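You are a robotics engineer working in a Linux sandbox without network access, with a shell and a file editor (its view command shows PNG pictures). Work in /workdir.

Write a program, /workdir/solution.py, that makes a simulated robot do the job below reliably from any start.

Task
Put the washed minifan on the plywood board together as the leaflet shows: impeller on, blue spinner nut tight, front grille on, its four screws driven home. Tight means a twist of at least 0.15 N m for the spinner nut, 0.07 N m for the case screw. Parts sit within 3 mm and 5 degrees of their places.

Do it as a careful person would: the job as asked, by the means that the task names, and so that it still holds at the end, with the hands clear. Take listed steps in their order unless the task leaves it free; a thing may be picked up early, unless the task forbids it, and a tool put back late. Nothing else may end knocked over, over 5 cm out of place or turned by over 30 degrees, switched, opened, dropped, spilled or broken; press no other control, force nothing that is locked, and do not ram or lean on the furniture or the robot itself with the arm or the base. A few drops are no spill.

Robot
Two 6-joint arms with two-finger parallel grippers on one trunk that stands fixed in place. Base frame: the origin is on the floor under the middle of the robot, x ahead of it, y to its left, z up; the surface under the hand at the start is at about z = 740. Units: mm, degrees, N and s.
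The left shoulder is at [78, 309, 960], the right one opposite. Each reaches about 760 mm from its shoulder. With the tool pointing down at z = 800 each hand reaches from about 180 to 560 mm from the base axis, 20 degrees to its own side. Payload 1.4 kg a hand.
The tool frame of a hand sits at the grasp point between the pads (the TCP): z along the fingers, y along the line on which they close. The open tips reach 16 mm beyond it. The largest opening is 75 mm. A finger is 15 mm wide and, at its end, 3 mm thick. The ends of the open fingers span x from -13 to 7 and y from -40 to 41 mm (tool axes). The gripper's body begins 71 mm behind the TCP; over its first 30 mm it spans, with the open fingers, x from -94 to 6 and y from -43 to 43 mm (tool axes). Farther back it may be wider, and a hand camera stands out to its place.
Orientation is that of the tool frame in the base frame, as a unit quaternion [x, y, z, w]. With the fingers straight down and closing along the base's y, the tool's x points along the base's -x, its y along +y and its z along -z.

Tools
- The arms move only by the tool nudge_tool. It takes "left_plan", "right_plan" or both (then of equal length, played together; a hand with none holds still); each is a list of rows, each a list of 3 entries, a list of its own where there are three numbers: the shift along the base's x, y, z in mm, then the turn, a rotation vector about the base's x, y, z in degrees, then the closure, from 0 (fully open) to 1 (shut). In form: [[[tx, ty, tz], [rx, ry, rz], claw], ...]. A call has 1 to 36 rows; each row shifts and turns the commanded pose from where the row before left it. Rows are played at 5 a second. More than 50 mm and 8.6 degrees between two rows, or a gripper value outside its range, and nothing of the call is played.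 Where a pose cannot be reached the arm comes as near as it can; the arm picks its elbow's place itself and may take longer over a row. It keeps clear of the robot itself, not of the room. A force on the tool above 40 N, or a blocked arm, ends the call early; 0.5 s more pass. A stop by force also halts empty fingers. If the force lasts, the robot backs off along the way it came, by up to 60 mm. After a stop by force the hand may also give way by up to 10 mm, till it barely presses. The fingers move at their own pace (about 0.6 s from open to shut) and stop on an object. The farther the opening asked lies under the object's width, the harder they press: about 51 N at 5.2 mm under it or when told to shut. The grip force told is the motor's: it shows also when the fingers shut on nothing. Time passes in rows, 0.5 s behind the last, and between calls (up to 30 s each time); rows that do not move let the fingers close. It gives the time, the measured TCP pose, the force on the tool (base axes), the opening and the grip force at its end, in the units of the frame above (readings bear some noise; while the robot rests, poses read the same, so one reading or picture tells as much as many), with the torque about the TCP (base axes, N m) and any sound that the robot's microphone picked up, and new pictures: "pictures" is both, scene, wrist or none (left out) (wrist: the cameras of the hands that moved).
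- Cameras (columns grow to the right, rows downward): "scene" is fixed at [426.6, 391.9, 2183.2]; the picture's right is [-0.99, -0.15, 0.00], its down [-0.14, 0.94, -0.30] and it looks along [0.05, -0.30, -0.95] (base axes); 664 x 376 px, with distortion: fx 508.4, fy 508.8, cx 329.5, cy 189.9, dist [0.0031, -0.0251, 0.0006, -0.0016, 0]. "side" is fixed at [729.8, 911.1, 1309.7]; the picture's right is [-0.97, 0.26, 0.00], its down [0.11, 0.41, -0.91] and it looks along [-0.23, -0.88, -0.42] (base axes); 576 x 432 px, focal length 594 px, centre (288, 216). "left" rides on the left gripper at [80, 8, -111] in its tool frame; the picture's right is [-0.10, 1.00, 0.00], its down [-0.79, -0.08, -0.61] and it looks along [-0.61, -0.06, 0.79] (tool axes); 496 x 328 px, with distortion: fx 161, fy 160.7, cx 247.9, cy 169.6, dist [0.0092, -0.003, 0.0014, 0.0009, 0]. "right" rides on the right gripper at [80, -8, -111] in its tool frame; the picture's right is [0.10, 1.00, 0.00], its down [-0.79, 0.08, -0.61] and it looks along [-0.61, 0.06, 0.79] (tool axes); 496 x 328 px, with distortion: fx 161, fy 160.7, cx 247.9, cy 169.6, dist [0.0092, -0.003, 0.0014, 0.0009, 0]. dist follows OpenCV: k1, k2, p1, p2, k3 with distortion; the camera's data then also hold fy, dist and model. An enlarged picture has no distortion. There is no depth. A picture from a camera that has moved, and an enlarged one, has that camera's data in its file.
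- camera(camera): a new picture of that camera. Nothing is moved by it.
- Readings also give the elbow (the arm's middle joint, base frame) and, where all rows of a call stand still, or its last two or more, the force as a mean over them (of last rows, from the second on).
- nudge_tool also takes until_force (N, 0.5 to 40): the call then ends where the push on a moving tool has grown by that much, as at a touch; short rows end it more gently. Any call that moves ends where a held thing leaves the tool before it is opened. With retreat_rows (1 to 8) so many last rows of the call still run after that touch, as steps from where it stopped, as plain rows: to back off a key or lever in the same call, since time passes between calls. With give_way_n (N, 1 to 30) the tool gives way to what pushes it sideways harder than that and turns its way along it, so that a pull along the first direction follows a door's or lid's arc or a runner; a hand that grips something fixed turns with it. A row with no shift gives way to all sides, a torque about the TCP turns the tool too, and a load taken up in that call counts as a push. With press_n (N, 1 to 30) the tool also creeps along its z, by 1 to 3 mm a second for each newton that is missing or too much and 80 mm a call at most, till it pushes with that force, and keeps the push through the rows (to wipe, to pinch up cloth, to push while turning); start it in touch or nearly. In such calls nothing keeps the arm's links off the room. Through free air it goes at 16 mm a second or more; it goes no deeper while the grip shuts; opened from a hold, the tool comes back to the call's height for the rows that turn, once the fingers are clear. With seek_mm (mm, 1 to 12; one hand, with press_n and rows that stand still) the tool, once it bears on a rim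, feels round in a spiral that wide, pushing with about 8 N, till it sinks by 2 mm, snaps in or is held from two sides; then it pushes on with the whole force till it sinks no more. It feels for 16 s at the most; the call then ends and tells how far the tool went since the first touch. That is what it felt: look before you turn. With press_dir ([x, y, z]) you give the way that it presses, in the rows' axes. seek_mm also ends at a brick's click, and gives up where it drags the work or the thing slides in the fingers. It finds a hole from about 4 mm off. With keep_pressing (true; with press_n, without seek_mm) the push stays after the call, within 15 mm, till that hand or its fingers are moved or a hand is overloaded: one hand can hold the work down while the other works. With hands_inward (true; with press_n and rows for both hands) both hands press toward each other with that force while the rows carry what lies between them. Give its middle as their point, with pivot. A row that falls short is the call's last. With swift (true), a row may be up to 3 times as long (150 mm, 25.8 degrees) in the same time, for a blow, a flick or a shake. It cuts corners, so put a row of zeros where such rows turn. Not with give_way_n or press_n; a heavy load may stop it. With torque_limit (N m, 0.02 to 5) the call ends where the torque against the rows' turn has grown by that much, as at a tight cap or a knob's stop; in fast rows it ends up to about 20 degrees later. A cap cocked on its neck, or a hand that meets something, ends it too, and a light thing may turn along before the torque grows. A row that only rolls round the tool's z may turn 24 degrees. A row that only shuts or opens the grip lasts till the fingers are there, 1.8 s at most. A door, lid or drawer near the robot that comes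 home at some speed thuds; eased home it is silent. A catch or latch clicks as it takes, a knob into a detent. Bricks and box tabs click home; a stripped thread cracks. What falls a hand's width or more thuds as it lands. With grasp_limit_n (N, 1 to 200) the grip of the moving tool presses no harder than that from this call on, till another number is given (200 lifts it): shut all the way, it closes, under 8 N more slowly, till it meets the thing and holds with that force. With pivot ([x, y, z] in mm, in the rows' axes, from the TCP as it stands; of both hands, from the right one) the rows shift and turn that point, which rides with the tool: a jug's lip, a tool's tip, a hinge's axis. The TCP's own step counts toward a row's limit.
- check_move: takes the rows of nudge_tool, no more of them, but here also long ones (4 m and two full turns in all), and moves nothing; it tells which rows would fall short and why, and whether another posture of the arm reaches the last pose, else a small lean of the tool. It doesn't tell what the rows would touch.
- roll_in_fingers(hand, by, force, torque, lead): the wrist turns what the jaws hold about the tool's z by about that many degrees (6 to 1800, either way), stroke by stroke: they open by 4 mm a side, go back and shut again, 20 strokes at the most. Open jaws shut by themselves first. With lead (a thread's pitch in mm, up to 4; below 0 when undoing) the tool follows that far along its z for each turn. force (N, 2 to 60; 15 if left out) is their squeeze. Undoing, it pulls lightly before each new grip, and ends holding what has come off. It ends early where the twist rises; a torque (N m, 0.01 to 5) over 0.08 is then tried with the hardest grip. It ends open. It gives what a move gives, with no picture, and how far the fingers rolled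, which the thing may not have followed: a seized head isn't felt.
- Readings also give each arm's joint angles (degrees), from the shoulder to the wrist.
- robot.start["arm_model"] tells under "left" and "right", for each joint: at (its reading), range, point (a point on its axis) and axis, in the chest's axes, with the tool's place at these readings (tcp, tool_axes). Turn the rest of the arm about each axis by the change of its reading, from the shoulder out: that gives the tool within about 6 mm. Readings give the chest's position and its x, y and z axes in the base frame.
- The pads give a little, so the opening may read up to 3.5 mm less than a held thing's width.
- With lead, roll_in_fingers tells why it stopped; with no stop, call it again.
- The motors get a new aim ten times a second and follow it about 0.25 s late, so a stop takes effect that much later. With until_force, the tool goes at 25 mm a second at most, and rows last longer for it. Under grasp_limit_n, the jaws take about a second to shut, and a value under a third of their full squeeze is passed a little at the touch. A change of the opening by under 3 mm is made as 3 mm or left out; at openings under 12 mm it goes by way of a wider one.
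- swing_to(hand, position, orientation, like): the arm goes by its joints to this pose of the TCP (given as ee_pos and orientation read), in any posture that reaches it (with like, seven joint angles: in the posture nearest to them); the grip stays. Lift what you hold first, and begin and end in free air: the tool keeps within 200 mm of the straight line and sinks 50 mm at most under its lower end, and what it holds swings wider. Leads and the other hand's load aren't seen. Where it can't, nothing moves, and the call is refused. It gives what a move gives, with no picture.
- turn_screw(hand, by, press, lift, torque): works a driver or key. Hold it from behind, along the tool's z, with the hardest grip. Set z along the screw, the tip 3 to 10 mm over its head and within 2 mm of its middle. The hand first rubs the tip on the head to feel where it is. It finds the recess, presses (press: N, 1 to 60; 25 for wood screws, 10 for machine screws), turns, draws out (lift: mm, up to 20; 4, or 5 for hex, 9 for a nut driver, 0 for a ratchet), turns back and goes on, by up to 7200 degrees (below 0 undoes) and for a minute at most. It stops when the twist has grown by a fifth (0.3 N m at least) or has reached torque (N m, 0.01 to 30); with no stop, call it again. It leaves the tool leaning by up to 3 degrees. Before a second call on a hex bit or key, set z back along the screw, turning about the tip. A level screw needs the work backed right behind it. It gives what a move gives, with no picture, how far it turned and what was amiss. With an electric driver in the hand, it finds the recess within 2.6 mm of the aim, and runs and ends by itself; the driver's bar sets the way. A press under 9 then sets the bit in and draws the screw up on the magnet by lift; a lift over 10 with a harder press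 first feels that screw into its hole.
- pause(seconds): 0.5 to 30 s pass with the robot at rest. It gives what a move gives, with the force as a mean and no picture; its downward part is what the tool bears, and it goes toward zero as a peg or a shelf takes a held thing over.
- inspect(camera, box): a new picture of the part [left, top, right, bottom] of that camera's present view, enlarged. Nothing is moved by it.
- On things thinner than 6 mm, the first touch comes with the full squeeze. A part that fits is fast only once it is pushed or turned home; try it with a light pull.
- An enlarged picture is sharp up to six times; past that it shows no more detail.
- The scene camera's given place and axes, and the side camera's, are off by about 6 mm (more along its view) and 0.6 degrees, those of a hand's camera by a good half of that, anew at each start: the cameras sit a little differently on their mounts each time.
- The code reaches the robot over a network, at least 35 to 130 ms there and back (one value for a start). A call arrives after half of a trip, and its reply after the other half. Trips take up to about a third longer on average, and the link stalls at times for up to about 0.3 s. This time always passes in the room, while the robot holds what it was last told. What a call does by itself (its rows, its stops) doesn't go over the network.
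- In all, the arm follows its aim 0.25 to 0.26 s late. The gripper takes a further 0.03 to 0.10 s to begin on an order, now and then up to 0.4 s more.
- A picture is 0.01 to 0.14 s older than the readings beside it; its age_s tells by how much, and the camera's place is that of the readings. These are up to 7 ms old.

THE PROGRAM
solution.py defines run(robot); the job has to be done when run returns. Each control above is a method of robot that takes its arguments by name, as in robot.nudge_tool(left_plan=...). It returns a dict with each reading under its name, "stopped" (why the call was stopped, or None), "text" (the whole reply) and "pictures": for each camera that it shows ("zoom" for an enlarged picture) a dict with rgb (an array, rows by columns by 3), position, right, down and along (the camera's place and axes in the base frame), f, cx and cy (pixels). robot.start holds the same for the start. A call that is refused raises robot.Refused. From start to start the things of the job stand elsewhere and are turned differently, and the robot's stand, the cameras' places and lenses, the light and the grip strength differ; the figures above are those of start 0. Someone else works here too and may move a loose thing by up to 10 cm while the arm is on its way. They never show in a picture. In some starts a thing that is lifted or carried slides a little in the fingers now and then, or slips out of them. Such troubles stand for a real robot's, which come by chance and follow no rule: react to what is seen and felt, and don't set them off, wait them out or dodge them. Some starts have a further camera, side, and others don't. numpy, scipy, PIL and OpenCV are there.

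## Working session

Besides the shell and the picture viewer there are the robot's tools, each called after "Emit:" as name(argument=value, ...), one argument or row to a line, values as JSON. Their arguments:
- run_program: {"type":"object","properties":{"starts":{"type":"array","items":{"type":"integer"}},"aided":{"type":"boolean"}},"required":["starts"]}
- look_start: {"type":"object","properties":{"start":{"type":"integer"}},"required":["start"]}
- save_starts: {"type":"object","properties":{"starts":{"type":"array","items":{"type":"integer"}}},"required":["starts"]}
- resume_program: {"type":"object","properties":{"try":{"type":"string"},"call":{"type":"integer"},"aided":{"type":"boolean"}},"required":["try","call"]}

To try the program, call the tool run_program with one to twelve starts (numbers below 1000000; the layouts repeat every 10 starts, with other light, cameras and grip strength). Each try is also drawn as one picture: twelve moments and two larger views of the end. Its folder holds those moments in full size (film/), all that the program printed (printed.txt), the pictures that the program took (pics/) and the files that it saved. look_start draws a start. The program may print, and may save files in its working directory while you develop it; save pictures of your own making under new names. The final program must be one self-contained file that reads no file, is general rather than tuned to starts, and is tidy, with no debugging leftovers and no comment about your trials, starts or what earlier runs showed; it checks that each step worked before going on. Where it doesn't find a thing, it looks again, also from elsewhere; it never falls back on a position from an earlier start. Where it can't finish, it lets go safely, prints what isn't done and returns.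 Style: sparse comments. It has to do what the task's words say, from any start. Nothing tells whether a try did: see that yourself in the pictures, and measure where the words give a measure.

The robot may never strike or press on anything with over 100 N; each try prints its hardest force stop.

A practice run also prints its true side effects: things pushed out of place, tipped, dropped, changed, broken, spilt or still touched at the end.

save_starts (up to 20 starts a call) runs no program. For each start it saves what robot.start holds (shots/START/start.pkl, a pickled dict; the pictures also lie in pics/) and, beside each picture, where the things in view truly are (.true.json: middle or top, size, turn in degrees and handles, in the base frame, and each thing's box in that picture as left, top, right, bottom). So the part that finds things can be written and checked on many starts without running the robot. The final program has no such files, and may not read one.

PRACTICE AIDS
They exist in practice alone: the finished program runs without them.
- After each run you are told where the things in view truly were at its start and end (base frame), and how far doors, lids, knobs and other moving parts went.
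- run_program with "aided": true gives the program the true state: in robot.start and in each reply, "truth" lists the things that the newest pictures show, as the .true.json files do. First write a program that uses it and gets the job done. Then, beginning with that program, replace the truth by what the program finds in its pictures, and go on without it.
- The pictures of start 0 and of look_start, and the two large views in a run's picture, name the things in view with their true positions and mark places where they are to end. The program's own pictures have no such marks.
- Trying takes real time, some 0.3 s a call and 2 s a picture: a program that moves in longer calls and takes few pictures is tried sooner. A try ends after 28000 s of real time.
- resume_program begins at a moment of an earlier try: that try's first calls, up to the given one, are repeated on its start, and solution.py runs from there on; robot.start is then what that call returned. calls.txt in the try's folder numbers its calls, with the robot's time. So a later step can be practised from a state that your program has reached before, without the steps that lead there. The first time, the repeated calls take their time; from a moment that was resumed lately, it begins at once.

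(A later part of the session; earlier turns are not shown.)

```bash
cd /workdir; cat src/h_screws.py src/i_drive.py src/j_run.py dev/e33.py dev/watch.py dev/hooks.py dev/mk.sh
```

```text
# ---------------------------------------------------------------- the screws

HEAD_LOOSE, HEAD_HOME = 14.3, 10.0
FRONT_VIEWS = (400, 30, 30, 35), (400, 30, 20, 35), (400, 30, 40, 35)
SIDE_VIEWS = (420, 30, -40, 45), (440, 30, -30, 45), (420, 30, -50, 40)
LOW_VIEWS = (340, 40, -35, 40), (360, 40, -20, 35)


def crossing(rays, points, pull=0):
    """The point nearest to the lines through the points along the rays, if a weight may pull it toward zero."""
    across = [np.eye(3) - np.outer(ray, ray) for ray in rays]
    return np.linalg.solve(sum(across) + pull, sum(P @ p for P, p in zip(across, points)))


class Guided(Load):
    """A load whose tip is brought to one of the holes under the eye of the other hand."""

    def __init__(self, hand, eye, part, hole, height):
        super().__init__(hand, part, hand.load.held, hand.load.source, hole + height * Z)
        self.eye, self.hole, self.seen = eye, hole, eye.board

    def tip(self):
        return inv(self.frame) @ self.hand.pose @ self.held

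    def sight_from(self, views):
        """What sight_tip finds from the first of the views that shows the tip."""
        for view in views:
            if holds(self.hand, self.part) and look_from(self.eye, at(self.eye.board, self.hole + 40 * Z), *view):
                seen = sight(self.eye)
                self.seen = self.eye.board if seen is None else seen
                found = self.sight_tip()
                if found:
                    return found
        raise Failed(f"the {self.part.name}'s tip is not to be seen over the hole")

    def correct(self, rays, places, deviations, axis=None):
        """Takes in the lines on which the tip was seen, given how far off it may be ahead, aside and up. Returns how far it was."""
        ahead, tip = self.ahead(self.swing()), self.tip()
        pull = np.array([ahead, np.cross(Z, ahead), Z]).T * 0.6 / deviations
        way = crossing(rays, [place - self.place() for place in places], pull @ pull.T)
        tilt = 0 * Z if axis is None else np.degrees(np.cross(tip[:3, 2], axis))
        self.held = inv(self.hand.pose) @ self.frame @ pose(tip[:3, 3] + way, rot(tilt) @ tip[:3, :3])
        return norm(way)


class Insertion(Guided):
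    """A screw on its way into its hole."""

    def __init__(self, hand, eye, hole):
        super().__init__(hand, eye, UPRIGHT_SCREW, hole, HEAD_LOOSE - SCREW)
        along_pads = spin(heading(self.held[1, :3]) - 90)
        self.held, self.source = self.held @ along_pads, self.source @ along_pads
        self.ear = pose(hole, rot(Z * heading(hole)))

    def find_tip(self, hand, fan):
        """A hand's ray to the tip and the screw's pose, in the fan's frame as the ear under the screw gives it."""
        shot = hand.shot(at(fan @ self.tip(), 3 * Z), 21)
        shot.hide_gripper(fan @ inv(self.frame) @ self.hand.pose, self.hand.gap)
        tip = Fit(shot, screw_over_ear, fan @ self.tip(), carried(spread(3, 1.2, 2, 1, 6, 0.1), shift(z=-15)), 9)
        shot.hide(at(tip.pose, [p + z * Z for p in circle(3.2) for z in (0.5, SCREW)]))
        under = Fit(shot, ear, fan @ self.ear, spread(1.5, 0.1), 3)
        if tip.score < 0.6 or under.score < 0.55 or tip.count < 12:
            return None
        tip, camera = (self.ear @ inv(under.pose) @ T for T in (tip.pose, shot.camera))
        return unit(tip[:3, 3] - camera[:3, 3]), tip

    def sight_tip(self):
        return self.find_tip(self.eye, self.seen)

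    def hover(self, swing, watched):
        """Brings the tip over the hole. It comes from above each time, so that the joints lag as they will on the way in."""
        for _ in range(5):
            self.hand.move(*(self.goal(z, swing) for z in (20.5, 17.5, 15.5, 14.5)))
            if not watched:
                self.sight_fan()
            sights = [watched and self.sight_tip() or self.sight_from(LOW_VIEWS + SIDE_VIEWS), self.find_tip(self.hand, self.frame)]
            rays, tips = zip(*filter(None, sights))
            askew = between(tips[0][:3, 2], self.tip()[:3, 2]) > 6
            self.correct(rays, [T[:3, 3] - self.spot for T in tips], (4, 1.5, 3), tips[0][:3, 2] if askew else None)
            self.hand.catch_up(0.7)
            if norm(self.place()[:2]) < 0.7 and not askew:
                return
            watched = True

    def feel_in(self, swing):
        """Draws the tip to and fro across the hole under a light push."""
        star = [circle(3)[k] for k in (0, 6, 8, 2, 4, 10)] + [0 * Z]
        pushed = [self.hand.pushing(self.goal(-1.5, swing, p), self.held[:3, 3], -3 * Z) for p in star]
        self.hand.move(*pushed, self.goal(-1.5, swing), pace=(3, 2), rest=1)

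    def set_in(self):
        """True once the tip has sunk into the thread's mouth, past the top of the boss."""
        hand, swings = self.hand, sorted(range(-45, 76, 15), key=abs)
        swing = next((a for a in swings if comes_down(hand, self.goal(0, a))), None)
        if swing is None or hand.travel(self.goal(25, swing), -RIM_HEIGHT):
            return False
        for attempt, passed in enumerate((0.9, 1.0, 1.1, 1.3, 1.5)):
            self.hover(swing, attempt > 0)
            hand.move(self.goal(-2, swing), pace=(2, 2), rest=1)
            if self.place()[2] > 0:
                self.feel_in(swing)
            if self.place()[2] < passed:
                return holds(hand, self.part)
        return False


def farthest_first(hand, points):
    return sorted(map(tuple, points), key=lambda p: -norm(at(hand.board, p) - hand.base))


def take_standing(hand, part, seen, hole):
    grip = upright_grip(hand, part, seen, at(hand.board, hole), least=26)
    return grip is not None and take(hand, part, seen, grip, 200)


def fetch_screw(hand, full, hole):
    """Takes a screw from one of the full holders, or else one that has fallen."""
    for holder in 2 * full:
        if take_standing(hand, STANDING_SCREW, hand.board @ pose(holder + (STANDING - SCREW) * Z), hole):
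            return full.remove(holder)
    full.clear()
    for _ in range(6):
        seen = search(hand, LYING_SCREW, UPRIGHT_SCREW)
        if seen[2, 2] > 0.7:
            take_standing(hand, UPRIGHT_SCREW, seen, hole)
        else:
            take_lying(hand, LYING_SCREW, seen, lying_grip(LYING_SCREW, 180, -18))
        if hand.load:
            return
    raise Failed("a fallen screw could not be picked up")


def stand_screw(hand, eye, hole):
    """Stands the held screw in the hole, or puts it back. True if it went in."""
    hand.load = Insertion(hand, eye, hole)
    try:
        went_in = hand.load.set_in()
    except Failed:
        went_in = False
    if went_in:
        hand.release(13.5)
    eye.park()
    if not went_in:
        hand.load.lay()
    return went_in


def find_heads(hand):
    """For each hole, where a head stands at it in the fan's frame, as seen from several sides, or None."""
    lines = {tuple(hole): [] for hole in HOLES}
    for view, aside in enumerate((-40, 0, 40, 20, -20)):
        if view > 2 and min(map(len, lines.values())) > 1:
            break
        fan = inspect_fan(hand, (310, 25 if aside else 5, aside))
        for hole, found in lines.items():
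            seen = look(hand, SET_SCREW, fan @ pose(hole + (HEAD_LOOSE - SCREW) * Z), spread(2.5, 2.5, 2, 0.5, 0.5, 0.1), 6)
            if seen is not None:
                top, eye = at(inv(fan), [at(seen, SCREW * Z), at(hand.pose, hand.mount[:3, 3])])
                found.append((unit(top - eye), top))
    tops = {hole: crossing(*zip(*found)) if len(found) > 1 else None for hole, found in lines.items()}
    return {hole: top if top is not None and top[2] > HEAD_HOME else None for hole, top in tops.items()}


def put_screw(hand, eye, full, hole, astray):
    """Puts a screw in the hole: the one whose head stands astray beside it, if there is one."""
    for _ in range(5):
        if astray is None:
            fetch_screw(hand, full, hole)
        elif not take_standing(hand, SET_SCREW, hand.board @ pose(astray - SCREW * Z), hole):
            return
        source = hand.load.source[:3, 3]
        if stand_screw(hand, eye, hole) or astray is not None:
            return
        full += [holder for holder in map(tuple, HOLDERS) if norm(source - holder) < 14]
    raise Failed("a screw does not go into its hole")


def put_screws(hand, eye):
    inspect_fan(hand)
    full, wrong = farthest_first(hand, HOLDERS), dict.fromkeys(map(tuple, HOLES))
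    for play in (2.0, 2.3, 2.6, 3.0):
        for hole in farthest_first(hand, wrong):
            put_screw(hand, eye, full, np.array(hole), wrong[hole])
        wrong = {hole: top for hole, top in find_heads(hand).items() if top is None or norm((top - hole)[:2]) > play}
        if not wrong:
            return
    raise Failed("not all screws stand in their holes")


# ---------------------------------------------------------------- driving
# The wrist cannot stand over the long driver, so the hand holds it from the side and swings round the screw.

HOVER, SCREW_PITCH, PUSH, SCREW_TWIST = 4.5, 0.7, 10, 0.22
STEPS = np.array([-45, -15, 15, 45])
DRIVING_GRIP = lying_grip(DRIVER, 180, DRIVER_LEAN - 90)


class Drive(Guided):
    """The screwdriver at work on one screw. Heights are the tip's over the head."""

    def __init__(self, hand, eye, hole):
        super().__init__(hand, eye, DRIVER, hole, HEAD_LOOSE)
        self.leads = np.full(len(STEPS), -0.5)

    def sight_tip(self):
        """From where the eye is: its ray, the top of the screw's head and the driver's pose, in the fan's frame."""
        shot = self.eye.shot(at(self.seen, self.hole + 60 * Z), 60)
        for wider in (1, 3):
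            doubt = carried(wider ** 2 * spread(4, 4, 3, 2, 2, 0.1), shift(z=-DRIVER_REACH))
            tip = Fit(shot, driver_tip, self.seen @ self.tip(), doubt, 18 * wider)
            if tip.score > 0.58:
                break
        shot.hide(at(tip.pose, [p + z * Z for p in circle(3.5) for z in (2, 40)]))
        top = Fit(shot, head_on_ear, self.seen @ pose(self.spot - SCREW * Z), spread(1.5, 1.5, 2, 0.5, 0.5, 0.1), 6)
        if top.score < 0.48 or tip.score < 0.55:
            return None
        top, tip, camera = (inv(self.seen) @ T for T in (top.pose, tip.pose, shot.camera))
        return unit(tip[:3, 3] - camera[:3, 3]), at(top, SCREW * Z), tip

    def aim(self):
        """Measures from two sides how the driver stands over the screw. Returns how high the head is."""
        rays, tops, tips = zip(self.sight_from(FRONT_VIEWS), self.sight_from(SIDE_VIEWS))
        axis = unit(np.cross(*(np.cross(ray, T[:3, 2]) for ray, T in zip(rays, tips))))
        self.correct(rays, [T[:3, 3] - top for T, top in zip(tips, tops)], 20, axis * np.sign(axis[2]))
        return crossing(rays, tops)[2]

    def shifted(self):
        """Whether the driver has swung or slid so far in the fingers that it needs a new grip."""
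        return (abs(offset(DRIVER.rest, DRIVING_GRIP(DRIVER.rest) @ self.held)[:3]) > (25, 25, 11)).any()

    def descent(self):
        return [self.goal(HOVER + z, 45) for z in (5, 2, 0.5, 0)]

    def hover(self):
        """Brings the tip over the recess: the arm tells its height, and one picture the rest. False if that won't do."""
        for _ in range(4):
            ray, top, tip = self.sight_tip() or self.sight_from(SIDE_VIEWS)
            if self.correct([ray], [tip[:3, 3] - top], (2, 1, 0.3)) > 3.5:
                break
            self.hand.catch_up(0.6)
            if norm(self.place()[:2]) < 1.4:
                return True
            self.hand.move(self.goal(HOVER + 5, 45), *self.descent())
        return False

    def pressed(self, T, share):
        return self.hand.pushing(T, self.held[:3, 3], -share * PUSH * Z)

    def seated(self, swing, share=1.0):
        lead = np.interp(swing, STEPS, self.leads) * unit(self.ahead(swing) - Z)
        return self.pressed(self.goal(-3 * share, swing, share * lead), share)

    def ease(self):
        """Learns from the tipping moment in the fingers how far to lead the tip, so that it is pushed straight down."""
        tipping = self.hand.moment @ self.hand.pose[:3, 1] + 0.03
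        self.leads = np.clip(self.leads - 3 * tipping * (STEPS < self.swing() + 25), -7, 4)

    def land(self):
        """Sets the tip into the recess and presses on it. Returns how high it then stands."""
        self.hand.move(self.goal(2, 45), self.goal(0, 45), *(self.seated(45, share) for share in (0.1, 0.4, 1)))
        return self.place()[2]

    def turn(self, end, **how):
        self.hand.move(*arc(8, self.swing(), end, self.seated), pace=(30, 8.5), **how)
        self.ease()

    def stroke(self):
        """A quarter turn in steps. True if the screw has come tight."""
        self.ease()
        for end in STEPS[-2::-1]:
            self.turn(end)
            if self.hand.twist > 0.13:
                return self.draw_tight(self.turn, SCREW_TWIST)
        return False

    def lift(self, *onward):
        """Draws the tip out of the recess and swings back."""
        swing, place = self.swing(), self.place()
        out = self.pressed(self.goal(0, swing, place), 0.4), self.goal(2, swing, place), self.goal(5, swing, place * (X + Y))
        self.hand.move(*out, *arc(19, swing - 1, 45, lambda a: self.goal(12, a)), *onward, pace=(50, 20), swift=True)

    def strokes(self, count):
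        """Turns the screw on for as long as the tip lands as deep as before. True once it is tight."""
        self.hand.catch_up(1)
        self.hand.move(self.goal(12, 45), *self.descent(), grasp_limit_n=200)
        lowest, highest = -6.5, 1
        for left in reversed(range(count)):
            if not self.hover():
                break
            z = self.land()
            landed = lowest < z < highest
            tight = landed and self.stroke()
            self.spot[2] = max(self.spot[2] - landed * SCREW_PITCH / 4, HEAD_HOME)
            if tight or not landed or not left:
                self.lift()
                return tight
            lowest, highest = z - 1.8, z + 1.3
            self.lift(*self.descent())
        self.hand.move(self.goal(12, 45))
        return False

    def run_down(self):
        """Drives the screw home. The driver shifts in the fingers, so it is measured anew every few strokes."""
        self.hand.travel(self.goal(18, 45), -RIM_HEIGHT)
        tight = 0
        for _ in range(15):
            if self.aim() < HEAD_HOME + 1.4 * tight and tight:
                return
            if tight > 1 or self.shifted():
                break
            tight = tight + 1 if self.strokes(8) else 0
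        raise Failed("a screw does not go home")


def fetch_driver(hand):
    if not any(take_lying(hand, DRIVER, search(hand, DRIVER), DRIVING_GRIP) for _ in range(6)):
        raise Failed("the screwdriver could not be picked up")


def drive_screw(hand, eye, hole):
    """Drives one screw, with a new grip on the screwdriver where the old one fails."""
    for left in reversed(range(5)):
        if not hand.load:
            fetch_driver(hand)
        hand.load = Drive(hand, eye, hole)
        try:
            hand.load.run_down()
            return eye.park()
        except Failed:
            if not left:
                raise
            eye.park()
            hand.load.lay()


def drive_screws(hand, eye):
    for hole in HOLES[[2, 0, 3, 1]]:
        drive_screw(hand, eye, hole)


def return_driver(hand):
    """Lays the screwdriver where it was first taken from."""
    home = hand.homes.get(DRIVER.name)
    for _ in range(4):
        if home is None:
            return
        seen = search(hand, DRIVER)
        miss = inv(hand.board @ home) @ seen
        if norm(at(miss, DRIVER.middle) - DRIVER.middle) < 18 and between(miss[:3, 2], Z) < 12:
            return
        move_lying(hand, DRIVER, seen, [home])
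    raise Failed("the screwdriver is not back in its place")


# ---------------------------------------------------------------- the job

def empty(hand):
    if hand.load:
        hand.load.lay()


def restore_board(hand):
    """The screwdriver goes back first, unless its place is out of reach till the board is back."""
    with suppress(Failed):
        return_driver(hand)
    empty(hand)
    return_board(hand)


def run(robot):
    left, right = Hand(robot, "left"), Hand(robot, "right")
    work = [("board in reach", draw_board, left, right), ("impeller on", put_impeller, right),
            ("spinner nut tight", put_nut, left), ("grille on", put_grille, left, right),
            ("screws in", put_screws, right, left), ("screws driven home", drive_screws, right, left)]
    clearing = [("left hand empty", empty, left), ("left hand clear", left.park), ("right hand empty", empty, right),
                ("board back", restore_board, right), ("screwdriver back", return_driver, right), ("right hand clear", right.park)]

    def succeeds(name, step, *hands):
        try:
            step(*hands)
        except (Failed, robot.Refused) as trouble:
            print(f"Not done: {name} ({trouble}).")
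            return False
        print(f"Done: {name}.")
        return True

    while work and succeeds(*work.pop(0)):
        pass
    for name, *_ in work:
        print(f"Not done: {name}.")
    for step in clearing:
        succeeds(*step)
_run = run
DROPS = {}
_travel = Hand.travel
def _dtravel(s, goal, height=80, gap=None):
    if s.robot.last.get('time', 0) > LIMIT[0]: LIMIT[0] += 200; raise Failed('time')
    if s.load and DROPS.get(s.load.part.name):
        k = DROPS[s.load.part.name].pop(0)
        if k is not None:
            r = s.route(goal, height); s.move(*r[:max(int(len(r) * k), 1)]); s.move(gap=s.load.part.opening, rest=2); s.move(gap=0, rest=3)
            snap(s, 'drop_%d' % s.robot.n, None, 0); log('>> DROPPED', s.load.part.name, at(inv(s.board), s.pose[:3, 3]), tr(TRUE[s.load.part.name]))
            return 'left the tool'
    return _travel(s, goal, height, gap)
Hand.travel = _dtravel
_ground = Ground.__init__
def _kground(s, shot, frame, z, *a):
    _ground(s, shot, frame, z, *a); _n[0] += 1; keep(shot, 'g%03d_%d' % (_n[0], z))
Ground.__init__ = _kground
LIMIT = [760]
def run(robot):
    global drive_screws
    robot = Spy(robot); rng = np.random.default_rng(int(abs(sum(robot.start['pictures']['scene']['position'])) * 10))
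    def drive_screws(hand, eye):
        fetch_driver(hand); s = hand.load = Drive(hand, eye, HOLES[2]); hand.travel(s.goal(18, 45), -RIM_HEIGHT); s.aim(); eye.park()
    if rng.random() < .5: DROPS['screw'] = int(rng.integers(4)) * [None] + [rng.random() * .35]
    log('START', DROPS)
    _run(robot)
def wrapf(name, show, owner=None):
    f = getattr(owner, name) if owner else globals()[name]
    def g(*a, **k):
        try: r = f(*a, **k)
        except Failed as e: log('>>', name, 'FAILED', e); raise
        try: log('>>', name, *show(r, *a, **k))
        except Exception as e: log('>> showerr', name, repr(e))
        return r
    g.__name__ = name
    setattr(owner, name, g) if owner else globals().__setitem__(name, g)
LAST = {}
_getattr = Spy.__getattr__
def _ga(s, k):
    f = _getattr(s, k)
    if k not in ('inspect', 'camera'): return f
    def g(**kw):
        o = f(**kw); LAST.update(truth(o)); return o
    return g
Spy.__getattr__ = _ga
def tr(*names): return [(n[:9], [(t['centre'], t['yaw'], t['tilt']) for t in LAST.get(n, [])]) for n in names]
def trs(p): return [(t['centre'], t['yaw'], t['tilt']) for t in LAST.get('case screw', []) if norm((np.array(t['centre']) - p)[:2]) < 25]
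TRUE = {'impeller': 'fan impeller', 'spinner nut': 'spinner nut', 'grille': 'front grille', 'screw': 'case screw', 'screwdriver': 'cross screwdriver'}
now = lambda h: 't%.0f' % h.robot.last.get('time', h.reply['time'])
wrapf('slide_board', lambda r, h, way: (now(h), way, h.board[:3, 3], heading(h.board[:3, 0]), tr('motor cage')))
wrapf('calibrate', lambda r, h: (now(h), h.side, h.bias, h.board[:3, 3], tr('motor cage')))
wrapf('search', lambda r, h, p, *f: (now(h), p.name, at(r, p.middle), 'on board', at(inv(h.board) @ r, p.middle), heading(r[:3, 2]), tr(TRUE[p.name])))
wrapf('take', lambda r, h, p, *a: (now(h), p.name, r, h.gap, h.load and h.load.held[:3, 3]))
wrapf('set_on', lambda r, s, *a: (now(s.hand), s.part.name, r, s.place(), 'tilt', between((s.hand.pose @ s.held)[:3, 2], Z)), Load)
wrapf('in_hand', lambda r, s: (s.part.name, r, s.held[:3, 3], s.held[:3, 2]), Load)
wrapf('lay', lambda r, s, *a: (now(s.hand), s.part.name), Load)
wrapf('draw_tight', lambda r, s, *a: (now(s.hand), r, s.swing(), s.hand.twist, s.place()), Load)
wrapf('run_nut_down', lambda r, s: (now(s.hand), r, s.place()))
wrapf('on_shaft', lambda r, h, p, z: (now(h), p.name, r[1], r[0] is not None and offset(h.board @ shift(z=z), r[0]), tr(TRUE[p.name], 'motor cage')))
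wrapf('on_cage', lambda r, h: (now(h), r[1], r[0] is not None and offset(h.board, r[0]), tr('front grille', 'motor cage')))
wrapf('find_heads', lambda r, h: (now(h), [(None if t is None else t - k, trs(at(h.board, k))) for k, t in (h.shot() and r).items()]))
wrapf('aim', lambda r, s: (now(s.hand), s.hole[:2], 'top %.2f spot %.2f' % (r, s.spot[2]), s.place(), 'tilt %.1f' % between(s.tip()[:3, 2], Z), s.held[:3, 3], trs(at(s.hand.board, s.hole))), Drive)
wrapf('sight_tip', lambda r, s: (r and (r[1] - s.spot, r[2][:3, 3] - r[1] - s.place()), trs(at(s.hand.board, s.hole))), Drive)
wrapf('land', lambda r, s: (now(s.hand), s.place(), s.hand.force[2], s.hand.twist), Drive)
wrapf('turn', lambda r, s, *a, **k: ('%.0f' % s.swing(), s.place(), 'leads', s.leads, 'tip %.2f' % (s.hand.moment @ s.hand.pose[:3, 1]), 'tw', s.hand.twist, s.hand.force[2], s.hand.gap, s.hand.reply[s.hand.side + '_grasp_force']), Drive)
def rel(s):
    c = (LAST.get('motor cage') or LAST.get('front grille'))[0]; y = heading(s.hand.board[:3, 0]); B = pose((*c['centre'][:2], 841), rot(Z * (y + wrap(c['yaw'] - y, 90))))
    return [(at(inv(B), t['centre']) - s.hole, t['yaw'], t['tilt']) for t in LAST.get('case screw', []) if norm((at(inv(B), t['centre']) - s.hole)[:2]) < 25]
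wrapf('find_tip', lambda r, s, h, fan: (h.side, r and (r[0], r[1][:3, 3] - s.spot, r[1][:3, 2]), 'arm', s.place(), 'TRUE', rel(s)), Insertion)
wrapf('correct', lambda r, s, *a: ('%.2f' % r, s.place(), s.held[:3, 3], s.held[:3, 2]), Guided)
wrapf('hover', lambda r, s, *a: (now(s.hand), s.place()), Insertion)
wrapf('feel_in', lambda r, s, *a: (now(s.hand), s.place(), s.hand.force), Insertion)
_feel = Insertion.feel_in
def _lfeel(s, *a):
    s.hand.shot(at(s.frame, s.spot), 20)
    try: log('>> landed', s.place(), s.hand.force, rel(s))
    except Exception: log('>> landed', s.place(), s.hand.force)
    return _feel(s, *a)
Insertion.feel_in = _lfeel
wrapf('set_in', lambda r, s: (now(s.hand), r, s.hole[:2], s.place(), s.hand.force, s.hand.shot() and rel(s)), Insertion)
wrapf('stand_screw', lambda r, h, e, hole: (now(h), r, h.shot() and trs(at(h.board, hole))))
wrapf('strokes', lambda r, s, n: (now(s.hand), r), Drive)
wrapf('drive_screw', lambda r, h, e, hole: (now(h), hole, trs(at(h.board, hole))))
for _k in ('draw_board', 'put_impeller', 'put_nut', 'put_grille', 'put_screws', 'drive_screws', 'return_driver', 'return_board'):
    wrapf(_k, lambda r, *h: (now(h[0]), 'call', h[0].robot.n))
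_run = run


# ======== development only
import pickle, time, sys
np.set_printoptions(precision=2, suppress=True, linewidth=190)
_log = None; _n = [0]; _t0 = time.time()
def log(*a):
    global _log
    _log = _log or open('log.txt', 'w')
    print(*a, file=_log, flush=True)
class Spy:
    def __init__(s, r): s.r = r; s.n = 0; s.last = r.start
    def __getattr__(s, k):
        f = getattr(s.r, k)
        if not callable(f) or k == 'Refused': return f
        def g(**kw):
            o = f(**kw); s.n += 1; s.last = o
            if k == 'check_move' and 'fall short' in o['text']: log('   check', s.n, len(list(kw.values())[0]), o['text'][:170].replace('\n', ' '))
            return o
        return g
def truth(o):
    th = {}
    for t in o.get('truth', []): th.setdefault(t['name'], []).append(t)
    return th
_move = Hand.move
def _lmove(s, *a, **k):
    r = _move(s, *a, **k); o = s.reply; b = inv(s.board) @ s.pose
    log('#%d %s t%.1f %s at' % (s.robot.n, sys._getframe(1).f_code.co_name, o['time'], s.side[0]), b[:3, 3], 'err', s.reading[:3, 3] - s.aim[:3, 3], rotvec(s.reading @ inv(s.aim)),
        'F', s.force, 'M', o[s.side + '_moment'], 'gap', s.gap, o[s.side + '_grasp_force'], r or '', note(o))
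    return r
Hand.move = _lmove
_fit = Fit.__init__
def _lfit(s, shot, model, guess, doubt, tries=4):
    t = time.time(); _fit(s, shot, model, guess, doubt, tries); _n[0] += 1
    name = 'f%03d_%s' % (_n[0], model.__name__.strip('<>'))
    log('   ', name, 'score %.2f n %d' % (s.score, s.count), 'off', offset(guess, s.pose), '%.1fs' % (time.time() - t))
    pickle.dump(dict(rgb=cv2.imencode('.png', shot.rgb.astype(np.uint8))[1], free=cv2.imencode('.png', shot.free)[1], f=shot.f, centre=shot.centre, camera=shot.camera, guess=guess, doubt=doubt, tries=tries,
                     pose=s.pose, score=s.score, information=s.information, meta=getattr(shot, 'meta', None), model=model.__name__, pixel=Edges(shot, model, s.pose).pixel), open(name + '.pkl', 'wb'))
Fit.__init__ = _lfit
def keep(shot, name):
    pickle.dump(dict(rgb=cv2.imencode('.png', shot.rgb.astype(np.uint8))[1], free=cv2.imencode('.png', shot.free)[1], f=shot.f, centre=shot.centre, camera=shot.camera, meta=getattr(shot, 'meta', None)), open(name + '.pkl', 'wb'))
def true_board(o):
    t = truth(o).get('fan board'); return t and (t[0]['centre'], t[0]['yaw'])
def note(o):
    return ' | '.join(l for l in o['text'].split('\n') if not l.startswith(('left_', 'right_', 'time:', 'chest', 'truth', 'left joints', 'right joints')) and l.strip())[:330]
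import base64, zlib
def checkpoint(robot, name, hands, **more):
    st = {h.side: {k: v for k, v in h.__dict__.items() if k not in ('robot', 'reply', 'wide', 'claw_')} for h in hands}
    for h in hands: st[h.side]['wide'] = (h.wide.f, h.wide.centre, h.wide.free.shape)
    pickle.dump(dict(call=robot.n, hands=st, more=more), open('ck_%s.pkl' % name, 'wb')); log('CHECKPOINT', name, robot.n)
def restore(robot):
    d = pickle.loads(base64.b64decode(STATE)); hs = []; robot.n = d['call']
    for side in ('left', 'right'):
        h = Hand.__new__(Hand); h.__dict__.update(d['hands'][side]); h.robot = robot; f, c, sh = h.wide
        h.wide = Shot(dict(rgb=np.zeros(sh + (3,)), f=f, cx=c[0], cy=c[1]), np.eye(4)); h.reply = robot.start; hs.append(h)
    return hs[0], hs[1], d['more']
def tell(robot, *names):
    for t in robot.last.get('truth', []):
        if t['name'] in names: log('      TRUE', t['name'], t['centre'], t['yaw'], t['tilt'], t['foot_top_z'])
def snap(hand, name, point, radius):
    s = hand.shot(point, radius); keep(s, name); return s
_shot = Hand.shot
def _lshot(s, *a, **k):
    r = _shot(s, *a, **k); o = s.robot.last; z = o['pictures']['zoom']
    r.meta = dict(side=s.side, base=s.base, joints=s.joints, bias=s.bias, mount=s.mount, board=s.board, gap=s.gap, aim=s.aim, q7=s.reply[s.side + '_joint angles'], nominal=Shot(z).camera, hand=s.pose)
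    return r
Hand.shot = _lshot
def which(robot):
    return {(427, 392, 2183): 0, (-199, 170, 1553): 1, (663, -369, 1670): 2, (495, -937, 1241): 3, (-372, 214, 1212): 4, (483, 953, 1227): 5, (186, 120, 1801): 6, (109, -720, 1111): 7, (-183, 270, 1545): 8, (190, -966, 1233): 9, (894, 807, 1130): 10, (702, 894, 1215): 11, (316, 79, 1820): 12, (515, -924, 1279): 13, (636, 1013, 1180): 14, (-556, -30, 1401): 15, (118, -960, 1170): 16, (244, -753, 1199): 17, (-376, 247, 1176): 18, (355, -676, 1396): 19}.get(tuple(round(x) for x in robot.start['pictures']['scene']['position']), -1)
#!/bin/bash
cd /workdir; cat src/*.py dev/hooks.py "$@" > solution.py; python3 -m py_compile solution.py
```

```bash
cd /workdir; cat dev/w.py; python3 dev/w.py 037_start24 put_grille return_board | cut -c1-220 | head -220
```

```text
import sys,re
# w.py RUN from to [names]  -> watch lines
f=f'/workdir/runs/{sys.argv[1]}/log.txt'; a,b=sys.argv[2:4]; names=sys.argv[4].split(',') if len(sys.argv)>4 else None; on=a=='-'; n=0
for l in open(f):
    m=re.match(r'#(\d+)',l)
    if m: n=int(m[1])
    w=l.split()
    if on and (l.startswith('>>') and (not names or w[1] in names) or m and 'stopped' in l and 'torque' not in l or names and re.sub(r'f\d+_','f_',w[0]) in names):
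        l=re.sub(r'(\d\.\d)\d+',r'\1',l) if not l.startswith('  ') else l
        print(n,re.sub(r'\.0\b','',re.sub(r'\[ +','[',re.sub(r' +',' ',l.rstrip())))[:330].replace('>> ',''))
    if l.startswith('>> '+a): on=True
    if l.startswith('>> '+b): break
264 take t397 screw True 7.8 [13.3 0 25.5]
270 find_tip left (array([0.3, 0.7, -0.5]), array([2.6, -1.6, 11.3]), array([-0, 0. , 1. ])) arm [1.2 -2.6 12.3] TRUE [(array([2.7, -9.3, 18. ]), -137, 3)]
270 find_tip right (array([-0.8, 0.3, -0.4 ]), array([-2.3, -0.8, 12]), array([-0. , 0, 1. ])) arm [1.2 -2.6 12.3] TRUE [(array([2.7, -9.3, 18. ]), -137, 3)]
270 correct 1 [1.6 -2.8 13.2] [13.1 0 24.5] [-0.6 -0. -0.7]
274 find_tip left (array([0.3, 0.7, -0.5]), array([1.1, 1.2, 12.1]), array([-0., 0., 1.])) arm [0.1 0.3 14.8] TRUE [(array([1.6, -6.4, 20. ]), -137, 2)]
274 find_tip right (array([-0.8, 0.3, -0.4]), array([-0.2, 0.8, 14.7]), array([-0, 0, 1. ])) arm [0.1 0.3 14.8] TRUE [(array([1.6, -6.4, 20. ]), -137, 2)]
274 correct 0.7 [0.2 0.1 14.1] [13.7 0.2 25] [-0.6 -0. -0.7]
274 hover t411 [0.2 0.1 14.1]
277 landed [-0.7 -0 0] [1.2 1.2 5. ] [(array([0.2, -6.2, 7. ]), -137, 3)]
279 feel_in t418 [-0.5 -1.4 -1.5] [2.4 2.2 1.7]
279 set_in t418 True [-76.1 76.1] [-0.5 -1.4 -1.5] [2.4 2.2 1.7] [(array([0.7, -8.4, 5. ]), -135, 0)]
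284 stand_screw t426 True [([599, -20, 846], -135, 0)]
294 take t437 screw True 7.8 [11 0 26.1]
300 find_tip left (array([0.3, 0.7, -0.6]), array([0.2, 3.4 , 13.5]), array([-0, 0. , 1. ])) arm [0.3 1.9 13.7] TRUE [(array([-0.7, -5.4, 19. ]), -131, 3)]
300 find_tip right (array([-0.8, 0.1 , -0.5]), array([1.1 , 3, 14.3]), array([-0. , -0, 1. ])) arm [0.3 1.9 13.7] TRUE [(array([-0.7, -5.4, 19. ]), -131, 3)]
300 correct 1.1 [0 2.9 13.7] [10.7 -0.9 26.3] [-0.5 -0 -0.8]
304 find_tip left (array([0.3, 0.7, -0.6]), array([-0, 1.1, 11.6]), array([-0, 0, 1. ])) arm [0 0.5 14.3] TRUE [(array([-0, -6.1, 19. ]), -131, 2)]
304 find_tip right (array([-0.8, 0, -0.5]), array([1.3, 2.5, 14.6]), array([-0. , -0, 1. ])) arm [0 0.5 14.3] TRUE [(array([-0, -6.1, 19. ]), -131, 2)]
304 correct 2.2 [-0.5 1.7 12.6] [10.9 -2 28.2] [-0.5 -0 -0.8]
307 find_tip left (array([0.3, 0.7, -0.6]), array([1, 1.4, 15.1]), array([-0, 0. , 1. ])) arm [-0.2 -0.1 14.2] TRUE [(array([0.5, -6.9, 21. ]), -131, 2)]
307 find_tip right (array([-0.8, 0.1 , -0.5]), array([1.2 , 1, 15.7]), array([-0, -0, 1. ])) arm [-0.2 -0.1 14.2] TRUE [(array([0.5, -6.9, 21. ]), -131, 2)]
307 correct 1.9 [0.8 0.9 15.5] [11 -3.2 26.6] [-0.5 -0 -0.8]
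310 find_tip left (array([0.3, 0.7, -0.6]), array([-0, 0.3 , 12.2]), array([-0, 0. , 1. ])) arm [-0.1 -0.3 14.5] TRUE [(array([-0.3, -9. , 20. ]), -131, 3)]
310 find_tip right (array([-0.8, 0.1 , -0.5]), array([0.9, -0.3, 15.3]), array([0, -0, 1. ])) arm [-0.1 -0.3 14.5] TRUE [(array([-0.3, -9. , 20. ]), -131, 3)]
310 correct 1 [-0.7 -0.5 13.8 ] [10.8 -2.9 27.6] [-0.5 -0 -0.8]
313 find_tip left (array([0.3, 0.7, -0.6]), array([1.5, 0.3, 11.5]), array([-0, 0. , 1. ])) arm [0.7 -0.4 13.4] TRUE [(array([1, -9.1, 19. ]), -131, 3)]
313 find_tip right (array([-0.8, 0.1 , -0.5]), array([2.1, -0.6, 14.8 ]), array([0. , -0, 1. ])) arm [0.7 -0.4 13.4] TRUE [(array([1, -9.1, 19. ]), -131, 3)]
313 correct 0.3 [0.6 -0.8 13.3] [10.9 -2.6 27.7] [-0.5 -0 -0.8]
313 hover t455 [0.6 -0.8 13.3]
316 set_in t458 True [-76.1 -76.1] [-0.5 1.4 -1.4] [-1.6 -0.7 -1.2] [(array([-0.2, -7.6 , 5. ]), -127, 0)]
321 stand_screw t465 True [([482, 76, 846], -126, 0)]
331 take t475 screw True 7.8 [8.7 0 27.6]
337 find_tip left (array([0.5, 0.6, -0.5]), array([-2.7, -3.4, 15.5]), array([-0, 0, 1. ])) arm [-2.7 -3.1 15.4 ] TRUE [(array([-1, -11.4, 20. ]), -141, 1)]
337 find_tip right (array([-0.7, 0.3, -0.5]), array([-2.4, -2.8, 15]), array([0, 0, 1. ])) arm [-2.7 -3.1 15.4 ] TRUE [(array([-1, -11.4, 20. ]), -141, 1)]
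337 correct 0.4 [-2.3 -2.9 15.1] [9 -0.2 27.6] [-0.4 -0. -0.8]
341 find_tip left (array([0.5, 0.6, -0.5]), array([-0.3, 0, 15.7]), array([-0., 0., 1.])) arm [0.2 -0 15] TRUE [(array([0.6, -8.8 , 21. ]), -142, 1)]
341 find_tip right (array([-0.7, 0.3, -0.5]), array([-0.3, 0.2, 15.4]), array([0., 0., 1.])) arm [0.2 -0 15] TRUE [(array([0.6, -8.8 , 21. ]), -142, 1)]
341 correct 0.7 [-0.2 0.1 15.5] [8.4 -0.2 27.3] [-0.4 -0. -0.8]
341 hover t488 [-0.2 0.1 15.5]
344 set_in t491 True [76.1 76.1] [0.3 -0 -0.5] [0.9 1. 5.4] [(array([-0.5, -7.4, 5. ]), -143, 0)]
349 stand_screw t500 True [([503, -137, 846], -143, 0)]
358 take t509 screw False 22 None
362 #362 take t513.8 r at [227.6 -128 -38.9] err [0. 0. 0.] [-0. 0. 0.] F [3.4 0.1 4.5] M [-0.4, 0.6, 0.1] gap 22 0.1 stopped in row 6 (right hand): the force on the tool passed its limit at 43 N (the readings are from a
369 take t518 screw False 22 None
374 search t524 screw [257.9 -113.5 763.2] on board [217.4 -128.7 -77.5] -124.7 [('case scre', [([600, -20, 846], -136, 0), ([482, 77, 846], -126, 0), ([503, -137, 846], -143, 0), ([256, -121, 773], -123, 0)])]
383 take t533 screw True 7.8 [13 -0.1 34.9]
389 find_tip left None arm [-0.7 4.1 13.8] TRUE [(array([3.2, -7.6, 31. ]), -171, 8)]
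393 find_tip left None arm [-0.7 4.1 13.8] TRUE [(array([3.2, -7.6, 32. ]), -172, 7)]
397 find_tip left None arm [-0.7 4.1 13.8] TRUE [(array([3.2, -7.6, 32. ]), -172, 6)]
401 find_tip left None arm [-0.7 4.1 13.8] TRUE [(array([3.2, -7.6, 32. ]), -172, 6)]
405 find_tip left None arm [-0.7 4.1 13.8] TRUE [(array([3.2, -7.6, 32. ]), -172, 6)]
405 hover FAILED the screw's tip is not to be seen over the hole
405 set_in FAILED the screw's tip is not to be seen over the hole
409 in_hand screw False [13 -0.1 34.9] [-0.4 0 -0.9 ]
416 lay t568 screw
416 stand_screw t568 False []
431 search t581 screw [260 -114.7 763.5] on board [216.6 -125.5 -77.6] -122.6 [('case scre', [([599, -20, 846], -135, 0), ([482, 77, 846], -126, 0), ([503, -137, 846], -143, 0), ([256, -121, 773], -123, 0)])]
436 #436 take t586.3 r at [224.4 -125.7 -42.5] err [0. 0. 0.] [0. 0. 0.] F [2.3 0.4 1.7] M [-0.1, 0.4, 0.1] gap 20 0 stopped in row 6 (right hand): the force on the tool passed its limit at 53 N (the readings are from af
437 #437 settle t587.7 r at [227.1 -126 -43.3] err [0. 0. 0.] [-0. -0. 0.] F [3.2 0.2 3.5] M [-0.4, 0.6, 0.1] gap 20 0 stopped in row 2 (right hand): the force on the tool passed its limit at 69 N (the readings are from 
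438 #438 settle t589 r at [229.4 -126.2 -46.1] err [0. 0. 0.] [-0. 0. -0.] F [1.4 1.9 5.8] M [-0.5, 0.6, -0] gap 20 0 stopped in row 2 (right hand): the force on the tool passed its limit at 55 N (the readings are from a
439 #439 settle t590 r at [235.8 -126.9 -47.6] err [0. 0. 0.] [-0. -0. 0.] F [0.5 0.3 1.5] M [-0, 0, 0] gap 20 0 stopped in row 2 (right hand): the force on the tool passed its limit at 61 N (the readings are from after 
440 #440 settle t591.1 r at [240.5 -128.3 -51.1 ] err [0. 0. 0.] [0. 0. 0.] F [0.9 1.5 3.7] M [-0.3, 0.2, 0] gap 20 0.1 stopped in row 3 (right hand): the force on the tool passed its limit at 54 N (the readings are from
441 #441 settle t592.4 r at [246.8 -129.2 -53.6] err [0. 0. 0.] [-0. 0. 0.] F [1.4 -0.9 1.5] M [-0, -0, 0] gap 20 0 stopped in row 3 (right hand): the force on the tool passed its limit at 49 N (the readings are from aft
444 take t594 screw False 20 None
449 search t600 screw [260.1 -114.6 763.3] on board [216.5 -125.6 -77.7] -130.7 [('case scre', [([599, -20, 846], -135, 0), ([482, 77, 846], -126, 0), ([503, -137, 846], -143, 0), ([256, -121, 773], -123, 0)])]
454 #454 take t605.1 r at [223.6 -125.7 -44.4] err [0. 0. 0.] [-0. -0. -0.] F [3. 1.7 2.7] M [-0.4, 0.5, 0.1] gap 19.5 0 stopped in row 7 (right hand): the force on the tool passed its limit at 67 N (the readings are fro
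455 #455 settle t606.1 r at [224.2 -125.7 -45.3] err [0. 0. 0.] [0. -0. -0.] F [-0.4 -0.6 2.4] M [-0.2, 0.2, -0] gap 19.5 0.1 stopped in row 2 (right hand): the force on the tool passed its limit at 49 N (the readings ar
456 #456 settle t607.5 r at [228.9 -127.1 -46.6] err [0. 0. 0.] [0. -0. -0.] F [1.9 0.8 4.2] M [-0.4, 0.6, 0.1] gap 19.5 0 stopped in row 2 (right hand): the force on the tool passed its limit at 70 N (the readings are f
457 #457 settle t608.9 r at [228.9 -126 -45.6] err [0. 0. 0.] [-0. 0. 0.] F [0.8 2.2 5.7] M [-0.6, 0.5, -0] gap 19.5 0 stopped in row 2 (right hand): the force on the tool passed its limit at 48 N (the readings are from 
458 #458 settle t609.9 r at [232.8 -127 -46.9] err [0. 0. 0.] [-0. -0. 0.] F [-0.2 0.9 4.1] M [-0.2, 0.3, -0] gap 19.5 0.1 stopped in row 2 (right hand): the force on the tool passed its limit at 55 N (the readings are f
459 #459 settle t611 r at [237.5 -127.5 -49.5] err [0. 0. 0.] [-0. 0. -0.] F [-1.3 -0.2 0.2] M [-0, 0, -0] gap 19.5 0.1 stopped in row 2 (right hand): the force on the tool passed its limit at 50 N (the readings are from
462 take t613 screw False 20 None
491 search FAILED the screw was not found
491 put_screws FAILED the screw was not found
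493 return_driver t642 call 493
512 slide_board t668 [-134.1 50.5 -0. ] [610.7 28.7 840.7] -133.5 [('motor cag', [([615, 17, 797], -134, 0)])]
512 return_board t668 call 513
```

```bash
cd /workdir; cat dev/lg.py; python3 dev/lg.py 037_start24 349 388 | cut -c1-330; grep -n "HOLDERS\|STANDING" src/c_parts.py; python3 dev/w.py 037_start24 - put_impeller | cut -c1-250
```

```text
import sys,re
f=sys.argv[1]; f=f if f.endswith('.txt') else f'/workdir/runs/{f}/log.txt'
a=int(sys.argv[2]) if len(sys.argv)>2 else 0; b=int(sys.argv[3]) if len(sys.argv)>3 else 10**9
skip=sys.argv[4].split(',') if len(sys.argv)>4 else []
n=a if a==0 else -1
for l in open(f):
    m=re.match(r'#(\d+) (\S+)',l)
    if m: n=int(m[1])
    if a<=n<=b and not (m and (m[2] in skip or '#' in skip) and 'stopped' not in l and 'reach' not in l and 'sound' not in l):
        l=re.sub(r'\[ +','[',re.sub(r' +',' ',l.rstrip())); l=re.sub(r'(\d\.\d)\d+',r'\1',l) if m else l
        print(l[:260])
#349 travel t499.8 l at [-263.7 -437.4 170.5] err [3.0 0.4 -0.0] [0.0 -0.0 -0.4] F [0.8 1.4 0.2] M [0.0, -0.0, 0.0] gap 75.0 0.0
>> stand_screw t500 True [([503.0, -137.0, 846.0], -143.0, 0)]
#352 travel t504.1 r at [224.9 -126.1 -10.8] err [-0.2 -0.9 1.9] [-0.0 -0.0 -0.1] F [-0.1 -0.5 -0.3] M [0.0, 0.0, -0.0] gap 21.8 0.0
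 f098_screw_in_holder score 0.71 n 95 off [2.11 -2.55 3.02 -0.28 -0.45 0. ] 0.1s
#354 take t506.0 r at [228.4 -129.0 -40.3] err [-1.6 -1.9 4.9] [-0.6 0.7 0.0] F [4. 3.8 26. ] M [-2.2, 2.5, 0.0] gap 21.8 0.0
#355 settle t506.8 r at [227.0 -128.7 -38.1] err [-0.3 -0.9 2.3] [-0.2 0.3 -0.0] F [3.6 2.6 10.1] M [-0.9, 1.0, 0.1] gap 21.8 0.0
 f099_screw_in_holder score 0.75 n 95 off [0.23 -1.14 0.01 -0.2 0.05 0. ] 0.1s
#357 take t507.9 r at [225.8 -129.9 -37.5] err [-0.4 0.6 2.7] [0.0 0.1 0.1] F [1.4 1.2 6.1] M [-0.3, 0.4, 0.0] gap 0.0 41.6
#358 take t508.9 r at [225.9 -129.2 -37.7] err [-0.0 0.2 2.6] [0.1 0.3 -0.3] F [-0.4 0.6 5.1] M [-0.3, 0.4, -0.0] gap 22.0 0.0
>> take t509 screw False 22.0 None
#360 travel t511.6 r at [224.2 -125.7 -13.5] err [0.6 -0.6 -0.9] [0.0 -0.5 0.0] F [-0.5 1.3 0.6] M [0.0, 0.0, 0.0] gap 22.0 0.0
 f100_screw_in_holder score 0.69 n 95 off [1.85 -2.46 2.76 0.18 -0.24 0. ] 0.1s
#362 take t513.8 r at [227.6 -128.0 -38.9] err [0. 0. 0.] [-0. 0. 0.] F [3.4 0.1 4.5] M [-0.4, 0.6, 0.1] gap 22.0 0.1 stopped in row 6 (right hand): the force on the tool passed its limit at 43 N (the readings are from after the stop) (hand on the robot's body
#363 settle t514.6 r at [230.5 -128.9 -41.8 ] err [-3.0 -3.7 3.8] [-1.0 0.9 0.3] F [5.4 2.9 27.6] M [-2.2, 2.7, 0.1] gap 22.0 0.0 stops so far: 1, the hardest at 43 N
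#364 settle t515.3 r at [227.9 -128.6 -39.5] err [-1.0 -1.9 2.6] [-0.7 0.4 0.3] F [5. 4.5 17.8] M [-1.7, 1.9, 0.0] gap 22.0 0.1 stops so far: 1, the hardest at 43 N
 f101_screw_in_holder score 0.77 n 95 off [0.89 -1.68 -0.14 -0.01 -0.12 -0. ] 0.1s
#366 settle t516.2 r at [227.2 -128.6 -38.2] err [1.3 -1.7 1.4] [-0.5 -0.1 0.5 ] F [6.1 2. 11.3] M [-1.0, 1.3, 0.1] gap 22.0 0.1 stops so far: 1, the hardest at 43 N
 f102_screw_in_holder score 0.74 n 95 off [-0.46 -0.29 0.02 -0.02 -0.01 -0. ] 0.1s
#368 take t517.3 r at [226.5 -129.9 -38.2] err [0.8 -0.4 1.4] [-0.5 -0.1 0.5 ] F [-1. -0.7 10.1] M [-0.3, 0.3, 0.0] gap 0.0 41.6 stops so far: 1, the hardest at 43 N
#369 take t518.3 r at [226.4 -130.4 -38.0] err [0.4 -0.0 1.5] [-0.2 -0.0 0.6] F [3.4 2. 11.5] M [-0.9, 1.0, 0.0] gap 22.0 0.1 stops so far: 1, the hardest at 43 N
>> take t518 screw False 22.0 None
#371 travel t521.3 r at [240.3 -47.1 160.7] err [-1.5 -0.9 -1.7] [-0.1 0.2 -0.7] F [-1.1 -0.2 -1.4] M [-0.0, 0.0, -0.0] gap 75.0 0.1 stops so far: 1, the hardest at 43 N
#374 travel t523.5 r at [223.9 -132.7 72.3] err [-0.1 -0.3 -0.6] [-0.0 0.1 -0.2 ] F [-0.3 0.7 -0.2] M [0.0, -0.0, 0.0] gap 75.0 0.1 stops so far: 1, the hardest at 43 N
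 f104_fallen_screw score 0.35 n 49 off [0.65 1.7 1.18 1.16 -0.1 -0.17] 0.1s
 f105_fallen_screw score 0.31 n 49 off [-0.74 -4.23 -2.39 -5.08 0.02 0.75] 0.1s
 f106_fallen_screw score 0.66 n 39 off [0.49 0.6 -0.03 0.23 0.18 0. ] 0.1s
>> search t524 screw [257.97 -113.54 763.28] on board [217.47 -128.74 -77.53] -124.73829332543153 [('case scre', [([600.0, -20.0, 846.0], -136.0, 0), ([482.0, 77.0, 846.0], -126.0, 0), ([503.0, -137.0, 846.0], -143.0, 0), ([256.0, -121.0, 773.0], -123.0, 0)])]
#377 travel t527.3 r at [220.7 -126.8 -22.6] err [-0.3 0.3 0.2] [0.1 -0.0 -0.0] F [0.5 -0.1 1. ] M [-0.0, 0.0, -0.0] gap 20.0 0.0 stops so far: 1, the hardest at 43 N
 f107_fallen_screw score 0.36 n 43 off [-12.56 -4.95 3.94 0. -0.1 0. ] 0.0s
#379 take t529.4 r at [222.5 -127.8 -52.5] err [-2.4 -0.4 5.5] [0.0 0.6 -0.4] F [-1.7 -6.5 27.5] M [0.0, 0.1, 0.1] gap 20.0 0.4 stops so far: 1, the hardest at 43 N
#380 settle t530.1 r at [220.8 -126.9 -49.9] err [-0.5 0.4 2.5] [0.3 0.2 -0.3] F [0.3 -0.8 11.9] M [0.0, 0.0, 0.0] gap 20.0 0.2 stops so far: 1, the hardest at 43 N
 f108_fallen_screw score 0.11 n 45 off [0.28 1.25 -0. -0. 0. -0. ] 0.0s
#382 take t531.6 r at [220.9 -128.3 -50.1] err [-1.6 1.2 2.2] [0.6 0.2 -0.3 ] F [0.4 -1.8 8. ] M [-0.0, 0.0, 0.0] gap 7.8 53.6 stops so far: 1, the hardest at 43 N
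#383 take t533.4 r at [220.3 -129.1 -25.5] err [-0.1 0.8 -0.4] [-0.0 -0.2 0.1] F [1. -0.5 -0.5] M [0.0, -0.0, 0.0] gap 7.8 54.4 stops so far: 1, the hardest at 43 N
>> take t533 screw True 7.8 [13.01 -0.1 34.92]
#385 travel t537.1 r at [81.1 -76.8 58.1 ] err [-1.0 -0.9 0.1] [0.2 0.0 -0.1] F [0.1 -0.7 1.1] M [-0.0, 0.0, -0.0] gap 7.8 54.2 stops so far: 1, the hardest at 43 N
#386 hover t538.5 r at [81.1 -76.9 48.3] err [-1.1 -0.9 0.9] [0.1 -0.0 -0.1] F [-0.3 -0.8 0.1] M [-0.0, 0.0, 0.0] gap 7.8 53.9 stops so far: 1, the hardest at 43 N
 f109_grille score 0.75 n 245 off [1.32 -3.25 0.82 -0.27 -0.12 0.01] 0.1s
7:HOLDERS = np.array([[174, -126, -70], [220, -126, -70], [174, -76, -70], [220, -76, -70.0]])
10:SCREW, STANDING = 18.5, 11.6
41:    for top in HOLDERS:
126:    top = SCREW - STANDING
13 calibrate t19 right [0.1 0.9 -0.6 -6.2 0 2.5 0.8 -0.4 2.9] [622.9 24.4 840.8] [('motor cag', [([626, 16, 797], -135, 0)])]
35 slide_board t53 [152.9 -40.7 0. ] [493.6 -27.1 840.8] -129.4 [('motor cag', [([500, -35, 797], -129, 0)])]
35 draw_board t2 call 36
41 search t60 impeller [421.3 -238.6 775.1] on board [209.2 78.7 -65.7] 7.6 [('fan impel', [([421, -240, 769], -129, 0)])]
52 take t70 impeller True 30.2 [9.5 0.1 33.8]
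53 in_hand impeller True [9.2 0.2 33.7] [-0.3 -0. -0.9]
61 set_on t82 impeller True [-0.5 1.4 -9.7] tilt 0.3
67 on_shaft t91 impeller True [0.1 -0.3 2.1 -0.1 -0.5 -0] [('fan impel', [([493, -30, 815], -107, 0)]), ('motor cag', [([500, -35, 797], -129, 0)])]
70 put_impeller t96 call 70
```

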